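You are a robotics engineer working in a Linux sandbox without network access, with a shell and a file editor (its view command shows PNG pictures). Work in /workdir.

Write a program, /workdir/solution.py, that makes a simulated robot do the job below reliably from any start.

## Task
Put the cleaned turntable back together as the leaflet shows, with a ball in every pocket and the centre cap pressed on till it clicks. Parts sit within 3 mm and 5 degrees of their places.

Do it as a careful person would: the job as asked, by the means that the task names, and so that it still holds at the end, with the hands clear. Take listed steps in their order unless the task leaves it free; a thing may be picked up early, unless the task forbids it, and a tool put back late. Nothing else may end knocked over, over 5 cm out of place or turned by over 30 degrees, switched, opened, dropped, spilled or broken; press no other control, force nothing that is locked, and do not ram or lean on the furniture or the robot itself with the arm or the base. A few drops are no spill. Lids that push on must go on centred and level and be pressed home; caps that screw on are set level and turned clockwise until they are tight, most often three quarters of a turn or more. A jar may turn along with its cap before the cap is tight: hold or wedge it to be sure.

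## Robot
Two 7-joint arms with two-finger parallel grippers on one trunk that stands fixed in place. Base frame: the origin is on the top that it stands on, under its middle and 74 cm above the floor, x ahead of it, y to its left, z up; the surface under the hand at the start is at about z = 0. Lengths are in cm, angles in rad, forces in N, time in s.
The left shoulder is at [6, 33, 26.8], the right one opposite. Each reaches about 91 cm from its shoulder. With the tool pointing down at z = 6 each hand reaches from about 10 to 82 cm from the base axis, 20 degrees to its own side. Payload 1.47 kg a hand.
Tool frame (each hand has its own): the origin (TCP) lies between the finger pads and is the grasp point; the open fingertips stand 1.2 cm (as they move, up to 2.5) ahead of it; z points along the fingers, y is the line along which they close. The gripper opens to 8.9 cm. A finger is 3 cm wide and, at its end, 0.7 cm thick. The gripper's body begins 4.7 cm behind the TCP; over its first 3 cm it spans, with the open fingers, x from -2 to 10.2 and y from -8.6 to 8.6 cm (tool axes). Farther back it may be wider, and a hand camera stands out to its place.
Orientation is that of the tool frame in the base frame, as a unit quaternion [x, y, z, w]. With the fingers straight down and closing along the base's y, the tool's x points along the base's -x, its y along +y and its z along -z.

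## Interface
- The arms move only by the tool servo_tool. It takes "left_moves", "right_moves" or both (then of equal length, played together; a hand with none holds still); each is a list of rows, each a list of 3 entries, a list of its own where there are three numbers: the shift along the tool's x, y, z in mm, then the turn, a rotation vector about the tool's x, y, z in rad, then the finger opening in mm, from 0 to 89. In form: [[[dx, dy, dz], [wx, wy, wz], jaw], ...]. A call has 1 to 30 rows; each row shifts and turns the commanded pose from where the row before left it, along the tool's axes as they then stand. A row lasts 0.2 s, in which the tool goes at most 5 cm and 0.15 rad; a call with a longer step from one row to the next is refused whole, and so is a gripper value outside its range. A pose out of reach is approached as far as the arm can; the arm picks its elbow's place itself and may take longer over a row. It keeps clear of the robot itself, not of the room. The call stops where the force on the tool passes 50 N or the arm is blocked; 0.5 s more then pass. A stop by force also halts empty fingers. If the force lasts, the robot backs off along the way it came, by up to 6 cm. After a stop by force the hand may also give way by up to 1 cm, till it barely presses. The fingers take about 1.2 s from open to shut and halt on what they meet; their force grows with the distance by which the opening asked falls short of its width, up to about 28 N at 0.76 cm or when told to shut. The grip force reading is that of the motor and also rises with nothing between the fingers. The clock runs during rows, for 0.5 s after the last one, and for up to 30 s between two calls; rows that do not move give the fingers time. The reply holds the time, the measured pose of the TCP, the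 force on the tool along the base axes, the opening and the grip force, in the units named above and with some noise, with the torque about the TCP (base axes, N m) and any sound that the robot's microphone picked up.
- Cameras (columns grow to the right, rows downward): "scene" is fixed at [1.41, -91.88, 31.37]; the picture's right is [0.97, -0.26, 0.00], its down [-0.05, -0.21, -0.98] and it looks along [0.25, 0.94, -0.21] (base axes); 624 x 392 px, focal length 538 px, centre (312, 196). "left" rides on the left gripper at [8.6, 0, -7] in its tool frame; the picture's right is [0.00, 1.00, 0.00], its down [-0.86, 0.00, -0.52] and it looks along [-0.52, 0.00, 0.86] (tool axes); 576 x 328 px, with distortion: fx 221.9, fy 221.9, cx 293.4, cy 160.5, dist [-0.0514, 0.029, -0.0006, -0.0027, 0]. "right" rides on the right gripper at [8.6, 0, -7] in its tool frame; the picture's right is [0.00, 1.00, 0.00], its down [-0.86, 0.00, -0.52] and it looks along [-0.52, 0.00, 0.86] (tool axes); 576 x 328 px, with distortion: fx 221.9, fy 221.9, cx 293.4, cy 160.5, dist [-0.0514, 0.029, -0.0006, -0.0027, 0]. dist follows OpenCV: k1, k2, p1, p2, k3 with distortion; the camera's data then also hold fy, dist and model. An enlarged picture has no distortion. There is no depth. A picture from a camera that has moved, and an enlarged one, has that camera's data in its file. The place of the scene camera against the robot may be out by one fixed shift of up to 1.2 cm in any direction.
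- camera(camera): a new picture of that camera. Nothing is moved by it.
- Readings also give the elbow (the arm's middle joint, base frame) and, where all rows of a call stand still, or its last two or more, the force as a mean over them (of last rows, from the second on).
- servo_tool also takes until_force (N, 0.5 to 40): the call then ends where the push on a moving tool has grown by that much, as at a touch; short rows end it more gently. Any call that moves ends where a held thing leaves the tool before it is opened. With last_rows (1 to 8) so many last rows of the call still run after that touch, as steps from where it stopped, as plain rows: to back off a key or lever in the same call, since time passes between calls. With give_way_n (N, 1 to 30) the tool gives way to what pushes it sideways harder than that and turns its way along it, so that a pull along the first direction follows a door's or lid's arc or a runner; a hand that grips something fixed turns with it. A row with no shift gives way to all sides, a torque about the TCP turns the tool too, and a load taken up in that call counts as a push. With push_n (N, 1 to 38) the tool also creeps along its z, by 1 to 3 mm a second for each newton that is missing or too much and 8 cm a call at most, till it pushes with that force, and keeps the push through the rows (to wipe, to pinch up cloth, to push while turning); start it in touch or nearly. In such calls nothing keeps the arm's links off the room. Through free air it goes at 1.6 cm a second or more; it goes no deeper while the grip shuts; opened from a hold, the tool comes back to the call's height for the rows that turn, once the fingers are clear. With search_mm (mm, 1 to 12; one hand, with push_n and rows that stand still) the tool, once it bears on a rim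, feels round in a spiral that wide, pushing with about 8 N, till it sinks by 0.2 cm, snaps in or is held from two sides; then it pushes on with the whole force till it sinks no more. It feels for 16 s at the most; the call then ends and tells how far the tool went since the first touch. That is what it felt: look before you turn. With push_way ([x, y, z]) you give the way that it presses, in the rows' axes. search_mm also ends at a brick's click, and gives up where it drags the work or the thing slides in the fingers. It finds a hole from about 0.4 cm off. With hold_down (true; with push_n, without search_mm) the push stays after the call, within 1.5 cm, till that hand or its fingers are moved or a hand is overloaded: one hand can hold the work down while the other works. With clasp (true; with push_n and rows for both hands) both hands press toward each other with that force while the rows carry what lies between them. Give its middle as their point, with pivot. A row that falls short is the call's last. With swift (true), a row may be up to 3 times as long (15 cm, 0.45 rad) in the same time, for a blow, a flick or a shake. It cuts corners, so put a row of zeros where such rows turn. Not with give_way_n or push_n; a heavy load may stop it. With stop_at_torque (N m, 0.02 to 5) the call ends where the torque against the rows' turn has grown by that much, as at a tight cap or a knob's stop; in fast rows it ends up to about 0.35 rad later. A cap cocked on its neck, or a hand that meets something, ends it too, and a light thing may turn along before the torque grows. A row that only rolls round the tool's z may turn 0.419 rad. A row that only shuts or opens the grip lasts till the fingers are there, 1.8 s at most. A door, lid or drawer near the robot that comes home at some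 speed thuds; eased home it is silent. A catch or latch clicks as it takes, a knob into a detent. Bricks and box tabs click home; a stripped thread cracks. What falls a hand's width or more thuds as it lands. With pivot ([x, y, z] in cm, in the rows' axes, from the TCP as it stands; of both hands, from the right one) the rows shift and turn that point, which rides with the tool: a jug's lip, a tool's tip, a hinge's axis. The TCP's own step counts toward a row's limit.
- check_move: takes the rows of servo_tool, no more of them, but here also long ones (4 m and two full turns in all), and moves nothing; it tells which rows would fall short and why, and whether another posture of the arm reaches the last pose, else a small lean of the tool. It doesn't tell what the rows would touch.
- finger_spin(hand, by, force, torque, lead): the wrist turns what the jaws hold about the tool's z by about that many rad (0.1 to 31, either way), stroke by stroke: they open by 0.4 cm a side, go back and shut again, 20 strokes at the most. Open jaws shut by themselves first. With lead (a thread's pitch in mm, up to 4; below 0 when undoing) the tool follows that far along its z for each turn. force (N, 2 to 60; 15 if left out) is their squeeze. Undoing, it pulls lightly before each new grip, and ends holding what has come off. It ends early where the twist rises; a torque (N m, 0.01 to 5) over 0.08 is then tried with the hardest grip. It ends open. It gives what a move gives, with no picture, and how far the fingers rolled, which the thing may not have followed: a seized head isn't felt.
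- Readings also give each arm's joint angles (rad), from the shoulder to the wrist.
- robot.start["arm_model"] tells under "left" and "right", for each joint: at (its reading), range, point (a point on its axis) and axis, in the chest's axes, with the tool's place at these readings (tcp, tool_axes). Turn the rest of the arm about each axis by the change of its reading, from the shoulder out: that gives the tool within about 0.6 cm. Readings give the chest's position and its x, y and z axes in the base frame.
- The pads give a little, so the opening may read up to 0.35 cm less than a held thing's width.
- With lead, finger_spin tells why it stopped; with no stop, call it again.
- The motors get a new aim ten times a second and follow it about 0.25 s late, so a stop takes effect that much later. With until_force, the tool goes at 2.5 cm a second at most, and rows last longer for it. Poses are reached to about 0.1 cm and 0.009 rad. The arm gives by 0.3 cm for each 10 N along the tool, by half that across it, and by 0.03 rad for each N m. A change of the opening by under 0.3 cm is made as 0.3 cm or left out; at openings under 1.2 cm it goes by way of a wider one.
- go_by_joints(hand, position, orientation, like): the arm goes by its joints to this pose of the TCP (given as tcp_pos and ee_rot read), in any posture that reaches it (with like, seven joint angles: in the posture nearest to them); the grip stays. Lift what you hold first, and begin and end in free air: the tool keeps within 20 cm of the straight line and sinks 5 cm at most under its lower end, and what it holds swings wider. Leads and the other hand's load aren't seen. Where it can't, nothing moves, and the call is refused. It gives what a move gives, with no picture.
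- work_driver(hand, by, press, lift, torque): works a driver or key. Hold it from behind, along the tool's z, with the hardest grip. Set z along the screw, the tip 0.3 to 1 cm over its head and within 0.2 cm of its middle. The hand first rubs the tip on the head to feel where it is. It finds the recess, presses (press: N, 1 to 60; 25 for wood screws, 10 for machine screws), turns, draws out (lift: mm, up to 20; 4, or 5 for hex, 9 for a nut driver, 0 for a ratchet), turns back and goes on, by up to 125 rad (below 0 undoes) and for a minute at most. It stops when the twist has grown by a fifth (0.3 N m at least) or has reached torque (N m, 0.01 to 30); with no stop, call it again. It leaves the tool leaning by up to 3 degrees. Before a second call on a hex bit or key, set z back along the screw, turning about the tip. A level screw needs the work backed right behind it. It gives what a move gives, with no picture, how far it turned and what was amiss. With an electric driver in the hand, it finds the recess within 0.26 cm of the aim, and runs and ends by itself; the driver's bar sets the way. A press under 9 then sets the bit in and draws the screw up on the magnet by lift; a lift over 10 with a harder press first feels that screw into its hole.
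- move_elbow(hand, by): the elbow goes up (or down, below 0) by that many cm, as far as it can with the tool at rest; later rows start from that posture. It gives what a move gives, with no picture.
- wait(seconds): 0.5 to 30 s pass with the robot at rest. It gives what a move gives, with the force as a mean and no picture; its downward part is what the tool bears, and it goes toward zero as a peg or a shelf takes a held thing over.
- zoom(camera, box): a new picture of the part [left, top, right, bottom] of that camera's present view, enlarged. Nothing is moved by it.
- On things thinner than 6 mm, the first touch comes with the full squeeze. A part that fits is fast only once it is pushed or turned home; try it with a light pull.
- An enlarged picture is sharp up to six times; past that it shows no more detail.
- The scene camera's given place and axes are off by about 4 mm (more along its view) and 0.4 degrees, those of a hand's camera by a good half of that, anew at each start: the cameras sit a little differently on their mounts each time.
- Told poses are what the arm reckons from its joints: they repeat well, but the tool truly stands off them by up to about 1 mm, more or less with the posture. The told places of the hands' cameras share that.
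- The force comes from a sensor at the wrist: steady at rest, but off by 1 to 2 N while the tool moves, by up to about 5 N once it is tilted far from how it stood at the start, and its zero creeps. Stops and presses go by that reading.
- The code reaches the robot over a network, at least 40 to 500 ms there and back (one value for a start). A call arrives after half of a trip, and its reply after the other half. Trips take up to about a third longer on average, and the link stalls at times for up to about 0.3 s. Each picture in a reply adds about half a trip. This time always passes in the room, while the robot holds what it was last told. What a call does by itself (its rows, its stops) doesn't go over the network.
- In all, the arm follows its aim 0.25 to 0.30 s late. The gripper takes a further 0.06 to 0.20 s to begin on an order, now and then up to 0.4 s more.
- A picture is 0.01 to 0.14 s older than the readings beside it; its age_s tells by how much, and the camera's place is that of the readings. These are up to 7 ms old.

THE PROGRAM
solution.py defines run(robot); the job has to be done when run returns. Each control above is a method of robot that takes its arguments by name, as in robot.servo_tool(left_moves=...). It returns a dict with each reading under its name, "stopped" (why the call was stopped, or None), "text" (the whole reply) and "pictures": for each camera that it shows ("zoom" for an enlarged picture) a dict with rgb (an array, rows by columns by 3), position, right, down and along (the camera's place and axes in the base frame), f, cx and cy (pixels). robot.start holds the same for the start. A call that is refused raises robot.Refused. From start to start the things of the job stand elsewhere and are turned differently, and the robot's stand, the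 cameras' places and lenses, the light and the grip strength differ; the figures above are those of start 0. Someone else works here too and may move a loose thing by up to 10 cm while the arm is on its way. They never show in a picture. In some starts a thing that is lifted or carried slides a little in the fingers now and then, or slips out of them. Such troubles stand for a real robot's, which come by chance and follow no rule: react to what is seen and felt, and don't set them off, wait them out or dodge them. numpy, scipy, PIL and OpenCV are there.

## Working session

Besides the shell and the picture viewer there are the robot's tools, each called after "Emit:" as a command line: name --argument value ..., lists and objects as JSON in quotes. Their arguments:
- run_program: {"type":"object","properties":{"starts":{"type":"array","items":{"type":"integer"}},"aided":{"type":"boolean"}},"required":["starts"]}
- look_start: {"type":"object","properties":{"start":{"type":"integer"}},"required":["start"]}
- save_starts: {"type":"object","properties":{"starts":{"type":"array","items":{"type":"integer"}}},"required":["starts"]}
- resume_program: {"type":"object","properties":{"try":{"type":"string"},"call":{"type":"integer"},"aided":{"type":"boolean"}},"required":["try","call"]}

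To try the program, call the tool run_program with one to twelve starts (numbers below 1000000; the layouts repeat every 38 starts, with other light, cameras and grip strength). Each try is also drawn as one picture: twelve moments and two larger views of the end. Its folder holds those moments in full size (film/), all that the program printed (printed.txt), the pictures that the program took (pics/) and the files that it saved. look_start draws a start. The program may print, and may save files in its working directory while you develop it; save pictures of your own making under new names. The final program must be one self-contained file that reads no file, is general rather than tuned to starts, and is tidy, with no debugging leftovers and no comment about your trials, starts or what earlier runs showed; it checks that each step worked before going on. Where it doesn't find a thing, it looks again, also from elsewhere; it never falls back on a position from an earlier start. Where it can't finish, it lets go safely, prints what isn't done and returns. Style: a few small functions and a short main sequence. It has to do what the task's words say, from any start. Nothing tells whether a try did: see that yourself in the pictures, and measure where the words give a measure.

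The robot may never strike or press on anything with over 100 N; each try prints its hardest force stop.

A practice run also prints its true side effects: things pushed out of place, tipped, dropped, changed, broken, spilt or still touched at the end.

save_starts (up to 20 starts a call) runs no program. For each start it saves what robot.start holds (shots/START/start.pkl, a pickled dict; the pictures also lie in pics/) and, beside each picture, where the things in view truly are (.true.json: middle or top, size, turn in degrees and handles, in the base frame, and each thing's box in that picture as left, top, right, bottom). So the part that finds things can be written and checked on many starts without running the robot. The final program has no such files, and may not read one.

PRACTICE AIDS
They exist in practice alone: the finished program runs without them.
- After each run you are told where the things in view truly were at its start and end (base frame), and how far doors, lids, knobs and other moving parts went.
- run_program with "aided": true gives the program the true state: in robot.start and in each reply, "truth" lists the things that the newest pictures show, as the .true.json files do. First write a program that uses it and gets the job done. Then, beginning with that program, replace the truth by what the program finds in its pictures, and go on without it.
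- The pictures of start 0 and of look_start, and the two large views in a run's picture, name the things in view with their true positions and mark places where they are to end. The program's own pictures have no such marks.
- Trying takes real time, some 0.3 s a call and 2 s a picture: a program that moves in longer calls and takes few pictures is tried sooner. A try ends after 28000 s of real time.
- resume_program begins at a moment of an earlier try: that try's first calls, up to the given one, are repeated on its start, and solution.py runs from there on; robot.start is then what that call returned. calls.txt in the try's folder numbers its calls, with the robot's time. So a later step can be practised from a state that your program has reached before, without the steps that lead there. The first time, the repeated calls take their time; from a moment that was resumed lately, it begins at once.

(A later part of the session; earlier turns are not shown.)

View /workdir/a.png

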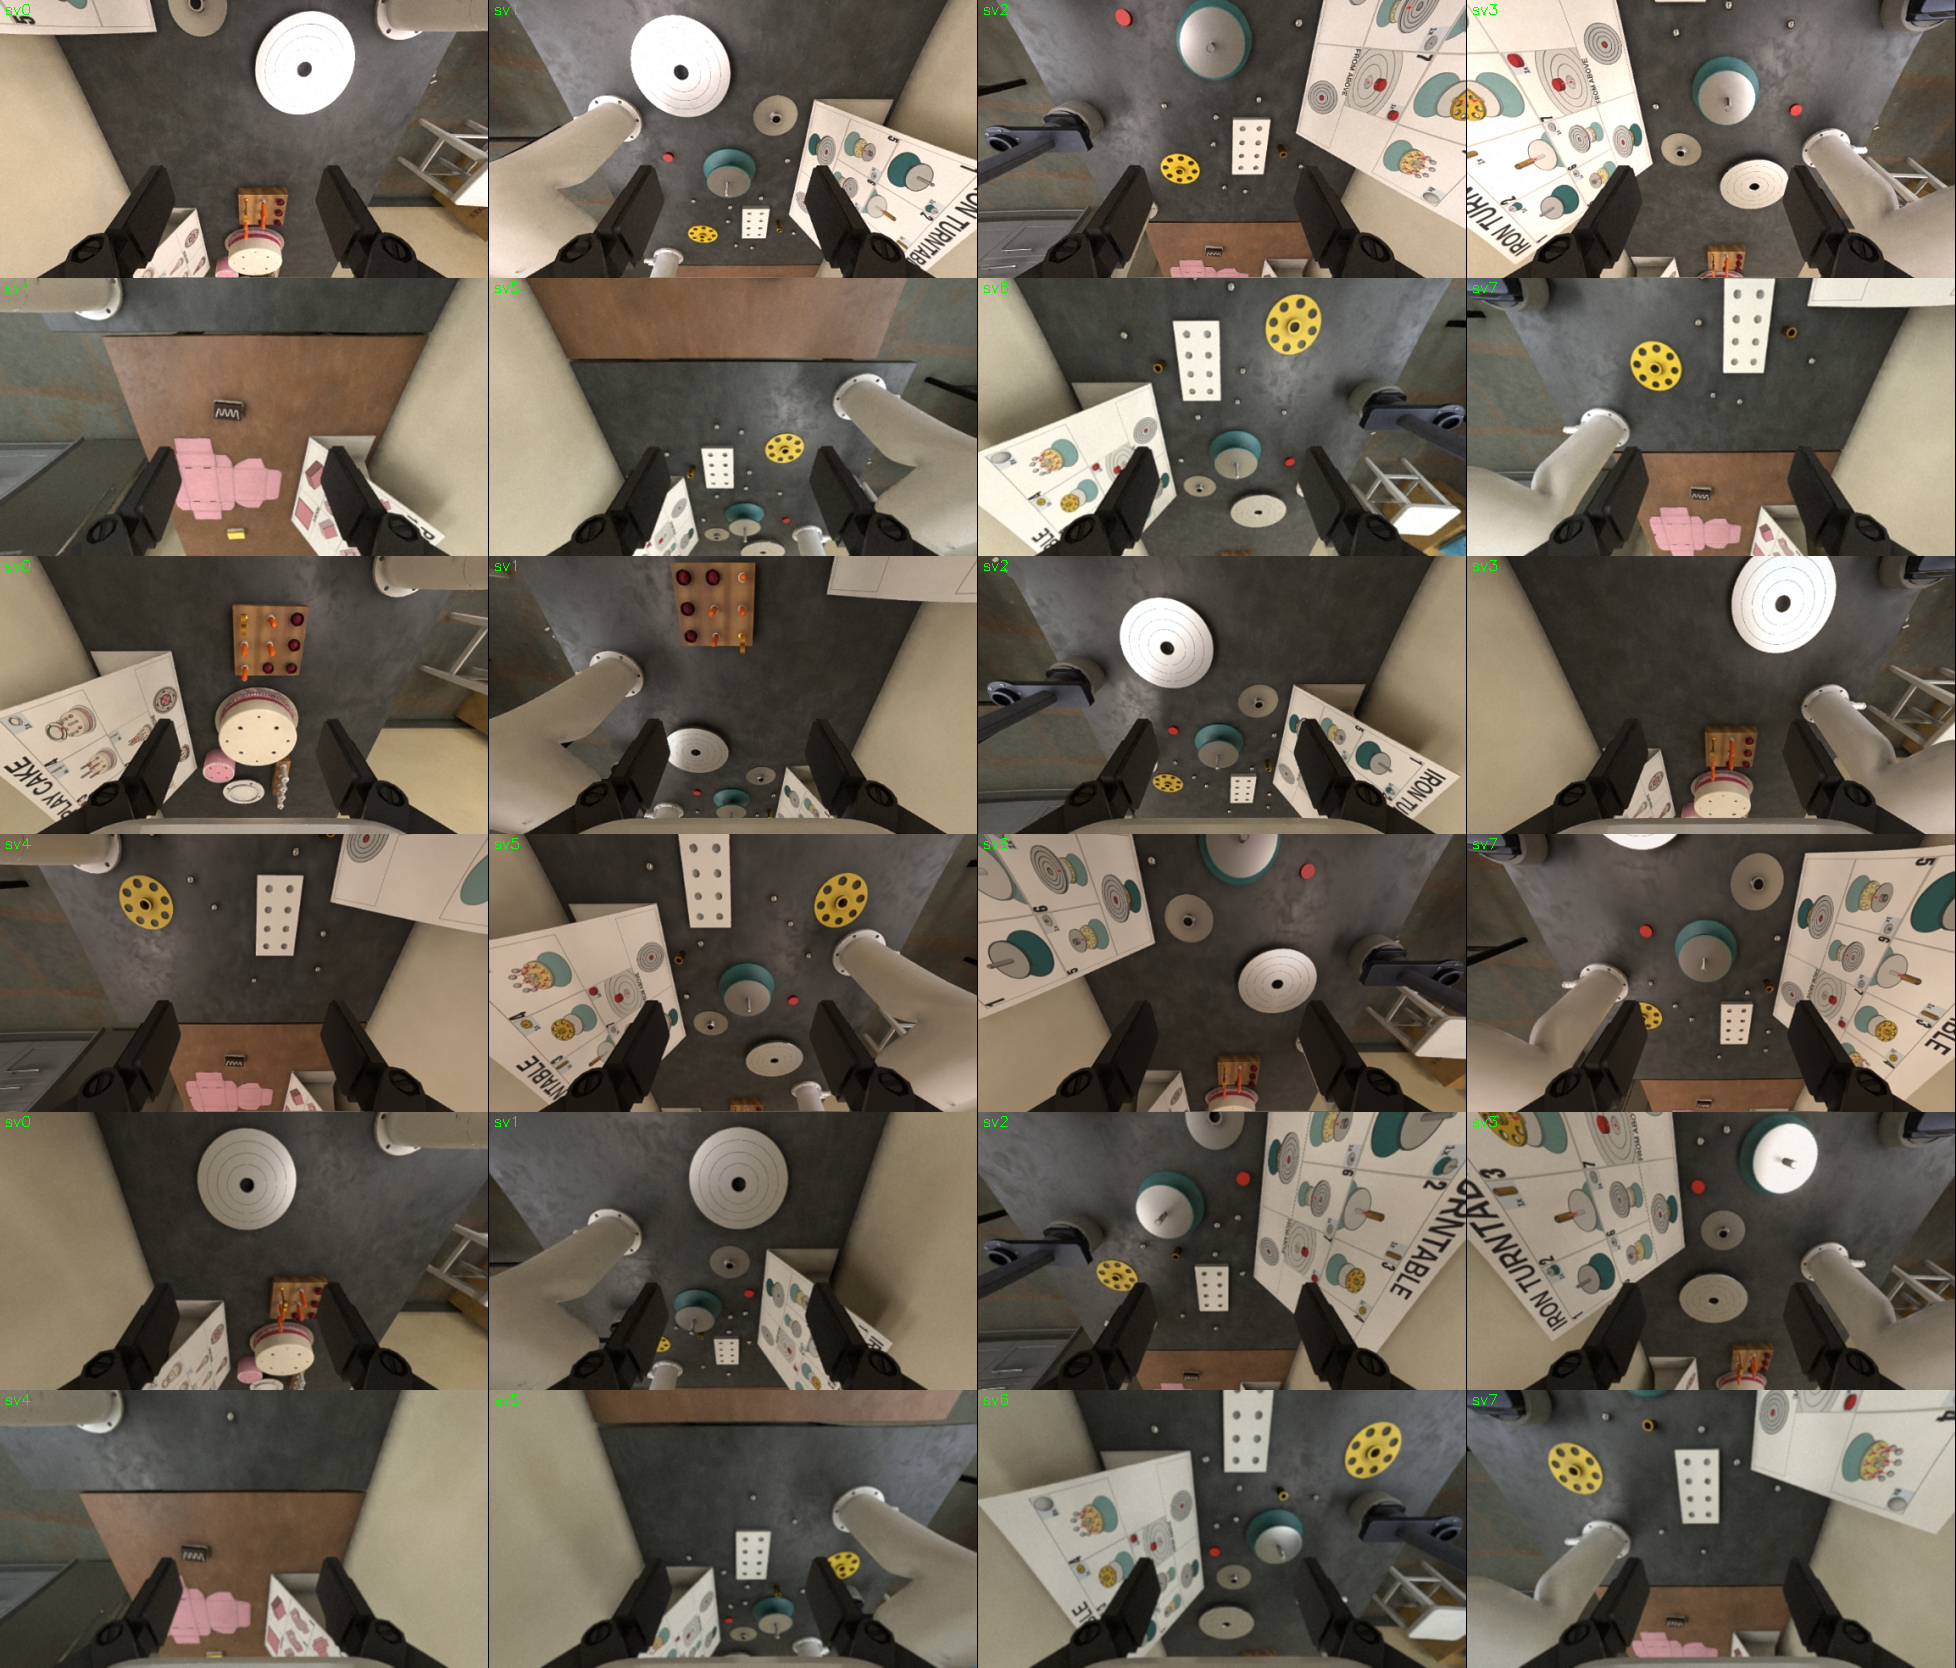

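```bash
cd /workdir && ls && cat base.py kin.py util.py vis.py mont.py lay.py
```

```text
a.png
b.png
base.py
e1.py
e2.py
e3.py
e4.py
e5.py
e6.py
e7.py
kin.py
lay.png
lay.py
mont.py
pics
runs
shots
solution.py
start0
t.py
tab.py
util.py
vis.py
import numpy as np, cv2, pickle
from scipy.spatial.transform import Rotation as Rot
DOWN=np.diag([-1.,1,-1])
def ori(yaw=0,pitch=0,roll=0):
    return Rot.from_euler('z',yaw,degrees=True).as_matrix()@DOWN@Rot.from_euler('YX',[pitch,roll],degrees=True).as_matrix()
class B:
    def __init__(s,robot):
        s.r=robot; s.last=robot.start; s.jaw={h:min(89,s.last[h+'_width']*10) for h in('left','right')}; s.n=0
    def pose(s,h):
        return np.array(s.last[h+'_tcp_pos']),Rot.from_quat(s.last[h+'_ee_rot']).as_matrix()
    def rows(s,h,p,R,jaw=None,step=4.,start=None):
        p0,R0=start or s.pose(h); p=np.array(p,float)
        if jaw is not None: s.jaw[h]=jaw
        w=Rot.from_matrix(R0.T@R).as_rotvec()
        n=int(max(1,np.ceil(np.linalg.norm(p-p0)/step),np.ceil(np.linalg.norm(w)/.14)))
        out=[];Rc=R0
        for i in range(n):
            out.append([list(map(float,Rc.T@(p-p0)/n*10)),list(map(float,w/n)),float(s.jaw[h])]);Rc=Rc@Rot.from_rotvec(w/n).as_matrix()
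        return out
    def servo(s,h,rows,**k):
        for i in range(0,len(rows),30):
            s.last=s.r.servo_tool(**{h+'_moves':rows[i:i+30]},**k)
        return s.last
    def go(s,h,p,R=None,jaw=None,step=4.,**k):
        if R is None: R=s.pose(h)[1]
        r=s.servo(h,s.rows(h,p,R,jaw,step),**k)
        print(h,'go',np.round(p,2),'->',r[h+'_tcp_pos'],'F',r[h+'_wrist_force'],'M',r[h+'_moment'],'w',r[h+'_width'],'g',r[h+'_grip_force'],r['stopped'],'t',r['time_s'],list(r.get('pictures',{})))
        return r
    def grip(s,h,jaw):
        s.jaw[h]=jaw
        r=s.servo(h,[[[0,0,0],[0,0,0],jaw]]);print(h,'grip',jaw,r[h+'_tcp_pos'],'w',r[h+'_width'],'g',r[h+'_grip_force'],'F',r[h+'_wrist_force']);return r
    def pic(s,c,name=None,box=None):
        r=s.r.camera(camera=c) if box is None else s.r.zoom(camera=c,box=[int(b) for b in box])
        p=r['pictures'][c if box is None else 'zoom']
        if name:
            cv2.imwrite(name+'.png',p['rgb'][...,::-1]);pickle.dump(dict(p,truth=r.get('truth'),state={k:v for k,v in s.last.items() if k not in('pictures','truth')}),open(name+'.pkl','wb'))
        return r,p
    def camat(s,h,target,dist,yaw,elev):
        # camera looks at target from dist, elev degrees above the horizon
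        R=ori(yaw,-(59-elev))
        a=R@np.array([-.515,0,.857])
        c=np.array(target)-dist*a
        return s.go(h,c-R@np.array([8.6,0,-7]),R)
class Chain:
    def __init__(s,start,h):
        m=start['arm_model'][h]; c=np.array(start['chest position'])
        s.at=np.array(m['at']); s.lim=np.array(m['range']); s.pt=np.array(m['point'])+c
        s.ax=np.array(m['axis']); s.ax/=np.linalg.norm(s.ax,axis=1)[:,None]
        s.tcp=np.array(m['tcp'])+c; s.R=Rot.from_matrix(np.array(m['tool_axes']).T).as_matrix()
    def fk(s,q):
        q=np.atleast_2d(q); n=len(q)
        R=np.tile(np.eye(3),(n,1,1)); t=np.zeros((n,3)); P=np.zeros((n,7,3)); A=np.zeros((n,7,3))
        for j in range(7):
            P[:,j]=R@s.pt[j]+t; A[:,j]=R@s.ax[j]
            R=R@Rot.from_rotvec(np.outer(q[:,j]-s.at[j],s.ax[j])).as_matrix()
            t=P[:,j]-R@s.pt[j]
        return R@s.tcp+t,R@s.R,P,A
    def ik(s,p,R,q,it=60,pull=.1):
        q=np.atleast_2d(q).astype(float).copy(); mid=s.lim.mean(1); half=(s.lim[:,1]-s.lim[:,0])/2
        for i in range(it):
            pp,RR,P,A=s.fk(q)
            e=np.hstack([(p-pp)/30,Rot.from_matrix(R@RR.transpose(0,2,1)).as_rotvec()])
            J=np.concatenate([np.cross(A,pp[:,None]-P)/30,A],2).transpose(0,2,1)
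            Ji=J.transpose(0,2,1)@np.linalg.inv(J@J.transpose(0,2,1)+1e-3*np.eye(6))
            g=-((q-mid)/half)**5*3; g[:,2]-=q[:,2]
            g*=pull*(i<it-6)
            d=(Ji@(e-(J@g[...,None])[...,0])[...,None])[...,0]+g
            d/=np.maximum(1,np.abs(d).max(1)/.35)[:,None]
            q=np.clip(q+d,s.lim[:,0],s.lim[:,1])
        return q,np.linalg.norm(e,axis=1)*30
def side(az,dip,cam):
    a,t=np.radians([az,dip]); z=np.array([np.cos(a)*np.cos(t),np.sin(a)*np.cos(t),-np.sin(t)])
    x=cam*np.array([-np.sin(a),np.cos(a),0]); return np.column_stack([x,np.cross(z,x),z])
def tip(w): return -3+np.sqrt(30.25-(w/2-.9)**2)
def quat(R): return [float(v) for v in Rot.from_matrix(R).as_quat()]
def best(C,p,R):
    rng=np.random.default_rng(0)
    q0=np.array([0,0,0,1.5,0,1.5,0])+rng.uniform(-1,1,(20,7))*[1.5,.5,.3,.5,2,1,2.5]
    q,e=C.ik(p,R,q0,40); m=np.minimum(q-C.lim[:,0],C.lim[:,1]-q).min(1)
    sc=np.where(e<.1,np.minimum(m,.5)-.2*abs(q[:,2]),-9); return q[sc.argmax()]
def jgo(b,h,p,R):
    q=best(Chain(b.m,h),np.array(p,float),R)
    t=b.last['time_s']
    b.last=b.r.go_by_joints(hand=h,position=[float(v) for v in p],orientation=quat(R),like=[float(v) for v in q])
    print('jgo',h,np.round(p,2),b.last[h+'_tcp_pos'],q.round(2),b.last[h+'_joint angles'],b.last['stopped'],b.last['time_s']-t)
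def tru(b,name,cam='scene'):
    r,p=b.pic(cam); o=[t for t in r['truth'] if t['name']==name] if isinstance(r['truth'],list) else [t for t in r['truth']['things'] if t['name']==name]
    print('TRUE',[(t['centre'],t['tilt'],t['foot_top_z']) for t in o])
import numpy as np, cv2, pickle, glob
from scipy.spatial.transform import Rotation as Rot
from scipy.ndimage import map_coordinates, gaussian_filter, gaussian_filter1d
from scipy.optimize import least_squares
np.set_printoptions(precision=3,suppress=True,linewidth=170)
MOUNT_R=np.array([[0,-.856,-.517],[1,0,0],[0,-.517,.856]]); MOUNT_R=Rot.from_matrix(MOUNT_R).as_matrix(); MOUNT_P=np.array([8.6,0,-7.05])
def campose(p,fix=np.zeros(6),src='cam',h=None):
    R=Rot.from_matrix(np.column_stack([p['right'],p['down'],p['along']])).as_matrix(); c=p['position']
    if src!='cam':
        Rt=Rot.from_quat(p['state'][h+'_ee_rot']).as_matrix() if src=='tcp' else R@MOUNT_R.T
        c=p['state'][h+'_tcp_pos']+Rt@MOUNT_P; R=Rt@MOUNT_R
    return c+R@fix[:3],R@Rot.from_rotvec(fix[3:6]).as_matrix()
def project(p,cr,P):
    v=(P-cr[0])@cr[1]; return v[...,:2]/v[...,2:]*p['f']+[p['cx'],p['cy']]
def ring(c,r,n=120):
    a=np.arange(n)*2*np.pi/n; N=np.column_stack([np.cos(a),np.sin(a),0*a]); return c+r*N,N
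def edges(p,cr,img,c,r,reach,sign=-1,n=120):
    P,N=ring(np.array(c,float),r,n); u=project(p,cr,P); t=np.roll(u,-1,0)-np.roll(u,1,0); nn=np.column_stack([t[:,1],-t[:,0]]); nn/=np.linalg.norm(nn,axis=1)[:,None]
    nn*=np.sign(((project(p,cr,P+.01*N)-u)*nn).sum(1))[:,None]
    s=np.arange(-reach,reach+.01,.5); q=u[:,None]+s[None,:,None]*nn[:,None]
    v=map_coordinates(img,[q[...,1]-.5,q[...,0]-.5],order=1,cval=np.nan)
    g=np.nan_to_num(sign*np.gradient(v,axis=1)); i=g[:,1:-1].argmax(1)+1; k=np.arange(n)
    a,b,cc=g[k,i-1],g[k,i],g[k,i+1]; d=s[i]+.25*(a-cc)/np.minimum(a-2*b+cc,-1e-6)
    ok=(b>=a)&(b>=cc)&(b>.2*np.median(b))&~np.isnan(v).any(1)
    return (u+d[:,None]*nn)[ok],nn[ok],N[ok]
def fitc(p,cr,img,c,r,reaches=(14,6,3),sign=-1,free=2):
    x=np.r_[c,r].astype(float)
    idx={2:[0,1],3:[0,1,2],4:[0,1,3]}[free]
    for reach in reaches:
        e,nn,N=edges(p,cr,img,x[:3],x[3],reach,sign)
        def res(y):
            z=x.copy();z[idx]=y;return ((project(p,cr,z[:3]+z[3]*N)-e)*nn).sum(1)
        o=least_squares(res,x[idx],loss='cauchy',f_scale=.5); x[idx]=o.x
    return x,np.median(abs(o.fun))*1.5,(e,nn,N)
import cv2,numpy as np,sys,os
# mont.py dir cols scale names...
d,cols,sc=sys.argv[1],int(sys.argv[2]),float(sys.argv[3]);names=sys.argv[4:]
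T=[]
for n in names:
    f=os.path.join(d,n if n.endswith(('.png','.jpg')) else n+'.png'); im=cv2.imread(f)
    W,H=int(576*sc),int(328*sc)
    t=np.zeros((H,W,3),np.uint8)
    if im is not None:
        k=min(W/im.shape[1],H/im.shape[0]); im=cv2.resize(im,None,fx=k,fy=k,interpolation=cv2.INTER_AREA if k<1 else cv2.INTER_CUBIC)[:H,:W]
        if os.environ.get('G'): im=(255*(im/255.)**float(os.environ['G'])).astype(np.uint8)
        t[:im.shape[0],:im.shape[1]]=im
    cv2.putText(t,os.path.basename(n),(4,14),0,.5,(0,255,0),1);T.append(t)
while len(T)%cols: T.append(T[0]*0)
cv2.imwrite(os.environ.get('O','/workdir/a.png'),np.vstack([np.hstack(T[i:i+cols]) for i in range(0,len(T),cols)]))
import json,pickle,glob,os,cv2,numpy as np
def things(s):
    out=[]
    for c in ('scene','left','right'):
        for t in json.load(open(f'shots/{s}/pics/000_{c}.true.json'))['things']:
            if not any(o['name']==t['name'] and o['centre']==t['centre'] for o in out): out.append(t)
    return out
if __name__=='__main__':
    tiles=[]
    for s in range(38):
        im=np.full((300,200,3),255,np.uint8)
        P=lambda x,y:(int((x+10)*2),int((75-y)*2))
        cv2.circle(im,P(6,33),13,(0,0,0),1);cv2.circle(im,P(6,-33),13,(0,0,0),1)
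        th=things(s)
        col={'brass bush':(0,120,200),'ball cage':(0,200,220),'top race':(120,120,120),'turntable platter':(200,100,100),'centre cap':(0,0,255),'turntable foot':(150,150,0),'steel ball':(0,0,0)}
        for t in th:
            x,y,z=t['centre']
            if t['name'] in col: cv2.circle(im,P(x,y),max(2,int(t['size'][0])),col[t['name']],-1)
            else:
                b=cv2.boxPoints((P(x,y),(t['size'][0]*2,t['size'][1]*2),-t['yaw']))
                cv2.polylines(im,[b.astype(int)],True,(0,150,0),1)
        cv2.putText(im,f"{s} n={len(th)}",(5,15),0,.5,(0,0,0));cv2.rectangle(im,(0,0),(199,299),(0,0,0))
        tiles.append(im)
        odd=[(t['name'],t['centre'],t['size'],t['tilt']) for t in th if t['tilt'] or t['foot_top_z'][0]!=0 or t['name'] not in list(col)+['leaflet','ball holder']]
        if odd: print(s,odd)
    tiles+= [tiles[0]*0]*2
    cv2.imwrite('lay.png',np.vstack([np.hstack(tiles[i*10:i*10+10]) for i in range(4)]))
    from collections import defaultdict
    D=defaultdict(list)
    for s in range(38):
        th=things(s); f=[t for t in th if t['name']=='turntable foot'][0]['centre']
        for t in th: D[t['name']].append(t['centre']+t['size']+[t['centre'][0]-f[0],t['centre'][1]-f[1]])
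    for k,v in D.items(): print(k,len(v),np.min(v,0).round(1),np.max(v,0).round(1))
    for s in range(38):
        d=pickle.load(open(f'shots/{s}/start.pkl','rb'))
        print(s,d['left_tcp_pos'],d['right_tcp_pos'],d['pictures']['scene']['position'],d['left_joint angles'],d['right_joint angles'])
```

```bash
cd /workdir && cat e4.py; cat e7.py; ls runs; ls runs/010_start0
```

```text
def tip(w): return -3+np.sqrt(30.25-(w/2-.9)**2)
def quat(R): return [float(v) for v in Rot.from_matrix(R).as_quat()]
def best(C,p,R):
    rng=np.random.default_rng(0)
    q0=np.array([0,0,0,1.5,0,1.5,0])+rng.uniform(-1,1,(20,7))*[1.5,.5,.3,.5,2,1,2.5]
    q,e=C.ik(p,R,q0,40); m=np.minimum(q-C.lim[:,0],C.lim[:,1]-q).min(1)
    sc=np.where(e<.1,np.minimum(m,.5)-.2*abs(q[:,2]),-9); return q[sc.argmax()]
def jgo(b,h,p,R):
    q=best(Chain(b.m,h),np.array(p,float),R)
    t=b.last['time_s']
    b.last=b.r.go_by_joints(hand=h,position=[float(v) for v in p],orientation=quat(R),like=[float(v) for v in q])
    print('jgo',h,np.round(p,2),b.last[h+'_tcp_pos'],q.round(2),b.last[h+'_joint angles'],b.last['stopped'],b.last['time_s']-t)
def tru(b,name,cam='scene'):
    r,p=b.pic(cam); o=[t for t in r['truth'] if t['name']==name] if isinstance(r['truth'],list) else [t for t in r['truth']['things'] if t['name']==name]
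    print('TRUE',[(t['centre'],t['tilt'],t['foot_top_z']) for t in o])
def rimedge(al):
    # near lower rim edge (along approach, up) when tipped by al degrees
    def rot(p,c,a):
        a=np.radians(a);d=p-c;return c+np.array([d[0]*np.cos(a)+d[1]*np.sin(a),-d[0]*np.sin(a)+d[1]*np.cos(a)])
    a0=np.degrees(np.arctan2(2,6.5)); hub=np.array([3.5,0]); e=rot(np.array([-10.,2]),hub,min(al,a0))
    if al>a0: e=rot(e,rot(np.array([10.,2]),hub,a0),al-a0)
    return e
def run(robot):
    b=B(robot); b.m=robot.start
    h='left';c=np.array([22.9,10.5,0]);az=-125
    d=np.array([np.cos(np.radians(az)),np.sin(np.radians(az)),0]);U=np.array([0,0,1.])
    jgo(b,'right',[40,-12,24],side(130,50,1)@Rot.from_euler('z',90,degrees=True).as_matrix())
    jgo(b,h,[36,30,15],ori(120))
    b.grip(h,30)
    b.go(h,[36,30,3.5]); r=b.go(h,[36,30,1.5],step=.1,until_force=3); print(r['text'])
    b.go(h,[36,30,15])
    def pose(al,th,w,depth,gap=0):
        R=side(az,th,1); e=rimedge(al); E=c+d*e[0]+U*e[1]; up=R[:,1]*np.sign(R[2,1])
        return E+R[:,2]*(depth-tip(w))+up*(w/2-gap),R
    p,R=pose(0,31,3,2.3,.1)
    jgo(b,h,p-4*d+8*U,R)
    b.go(h,p-4*d+U*.5,R); b.go(h,p-3*d,R); b.go(h,p,R,step=.5,until_force=5); b.go(h,p,R)
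    b.pic('left','l0');b.pic('right','r0')
    for al,th in ((4,30),(8,28),(12,26),(16,24),(20,22),(22,22)):
        b.go(h,*pose(al,th,3,2.3),step=.5); r=robot.wait(seconds=.5); print(al,r['left_wrist_force'],r['left_moment']); tru(b,'turntable platter')
    b.pic('left','l1');b.pic('right','r1')
    b.go(h,*pose(22,22,1.1,2.3),jaw=13,step=.2)
    b.grip(h,0); tru(b,'turntable platter')
    p,R=b.pose(h)
    b.go(h,p+U*2,side(az,5,1),step=.3); tru(b,'turntable platter')
    b.go(h,p+U*6,side(az,0,1),step=.5); r=robot.wait(seconds=1); print(r['left_wrist_force'],r['left_moment']); tru(b,'turntable platter')
    b.pic('left','l2');b.pic('right','r2');b.pic('scene','s2',[220,150,380,260])
    r=robot.wait(seconds=10); tru(b,'turntable platter')
def run(robot):
    b=B(robot); b.m=robot.start
    sg={'left':1,'right':-1}
    for h in sg: jgo(b,h,[36,45*sg[h],35],ori(90*sg[h]))
    n=0
    for h,s in sg.items():
        for y,yaw in ((45,90),(45,270),(12,270),(12,90)):
            jgo(b,h,[36,y*s,35],ori(yaw*s)); b.pic(h,f'sv{n}'); n+=1
        jgo(b,h,[36,45*s,35],ori(180))
    T=robot.start['truth']; T=T if isinstance(T,list) else T['things']
    done={}
    for t in T:
        k=t['name'].split()[-1]
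        if k not in('ball','bush','cap','race','cage') or done.get(k,0)>=(2 if k=='ball' else 1): continue
        x,y,_=t['centre']; h='left' if y>0 else 'right'; r=np.hypot(x-6,y-33*sg[h]); az=np.degrees(np.arctan2(y-33*sg[h],x-6))
        if not 25<r<62 or x<14 or x>47: continue
        done[k]=done.get(k,0)+1
        R=ori(az+180+(90 if np.sin(np.radians(az))<0 else -90)); p=np.array([x,y,0.])
        jgo(b,h,p+[0,0,25],R); b.go(h,p+[0,0,16],R,jaw=40); b.pic(h,f'hov_{k}{done[k]}')
        z=t['size'][2]+5.; b.go(h,p+[0,0,z],R)
        v=np.array([-8.6,0,z+7.05-t['centre'][2]]); d=v@[-.517,0,.856]; w=160+222*(v@[-.856,0,-.517])/d; kk=222*(t['size'][0]/2+1.3)/d
        b.pic(h,f'pre_{k}{done[k]}',[293-kk,max(0,w-kk),293+kk,w+kk])
        b.go(h,p+[0,0,25],R); jgo(b,h,[36,45*sg[h],35],ori(180))
002_start1
004_start0
005_start0
006_start0
007_start0
008_start1
009_start2
009_start5
010_start0
010_start11
010_start14
010_start17
010_start22
010_start24
010_start27
010_start28
010_start3
010_start36
010_start6
010_start8
calls.txt
film
film.png
hov_ball1.pkl
hov_ball1.png
hov_ball2.pkl
hov_ball2.png
hov_race1.pkl
hov_race1.png
pics
pre_ball1.pkl
pre_ball1.png
pre_ball2.pkl
pre_ball2.png
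pre_race1.pkl
pre_race1.png
printed.txt
solution.py
sv0.pkl
sv0.png
sv1.pkl
sv1.png
sv2.pkl
sv2.png
sv3.pkl
sv3.png
sv4.pkl
sv4.png
sv5.pkl
sv5.png
sv6.pkl
sv6.png
sv7.pkl
sv7.png
```

```bash
cd /workdir && ls runs/010_start*/pre_*.png | wc -l; python3 mont.py runs 6 0.5 $(cd runs; ls 010_start*/pre_*.png | head -48)
```

```text
47
```

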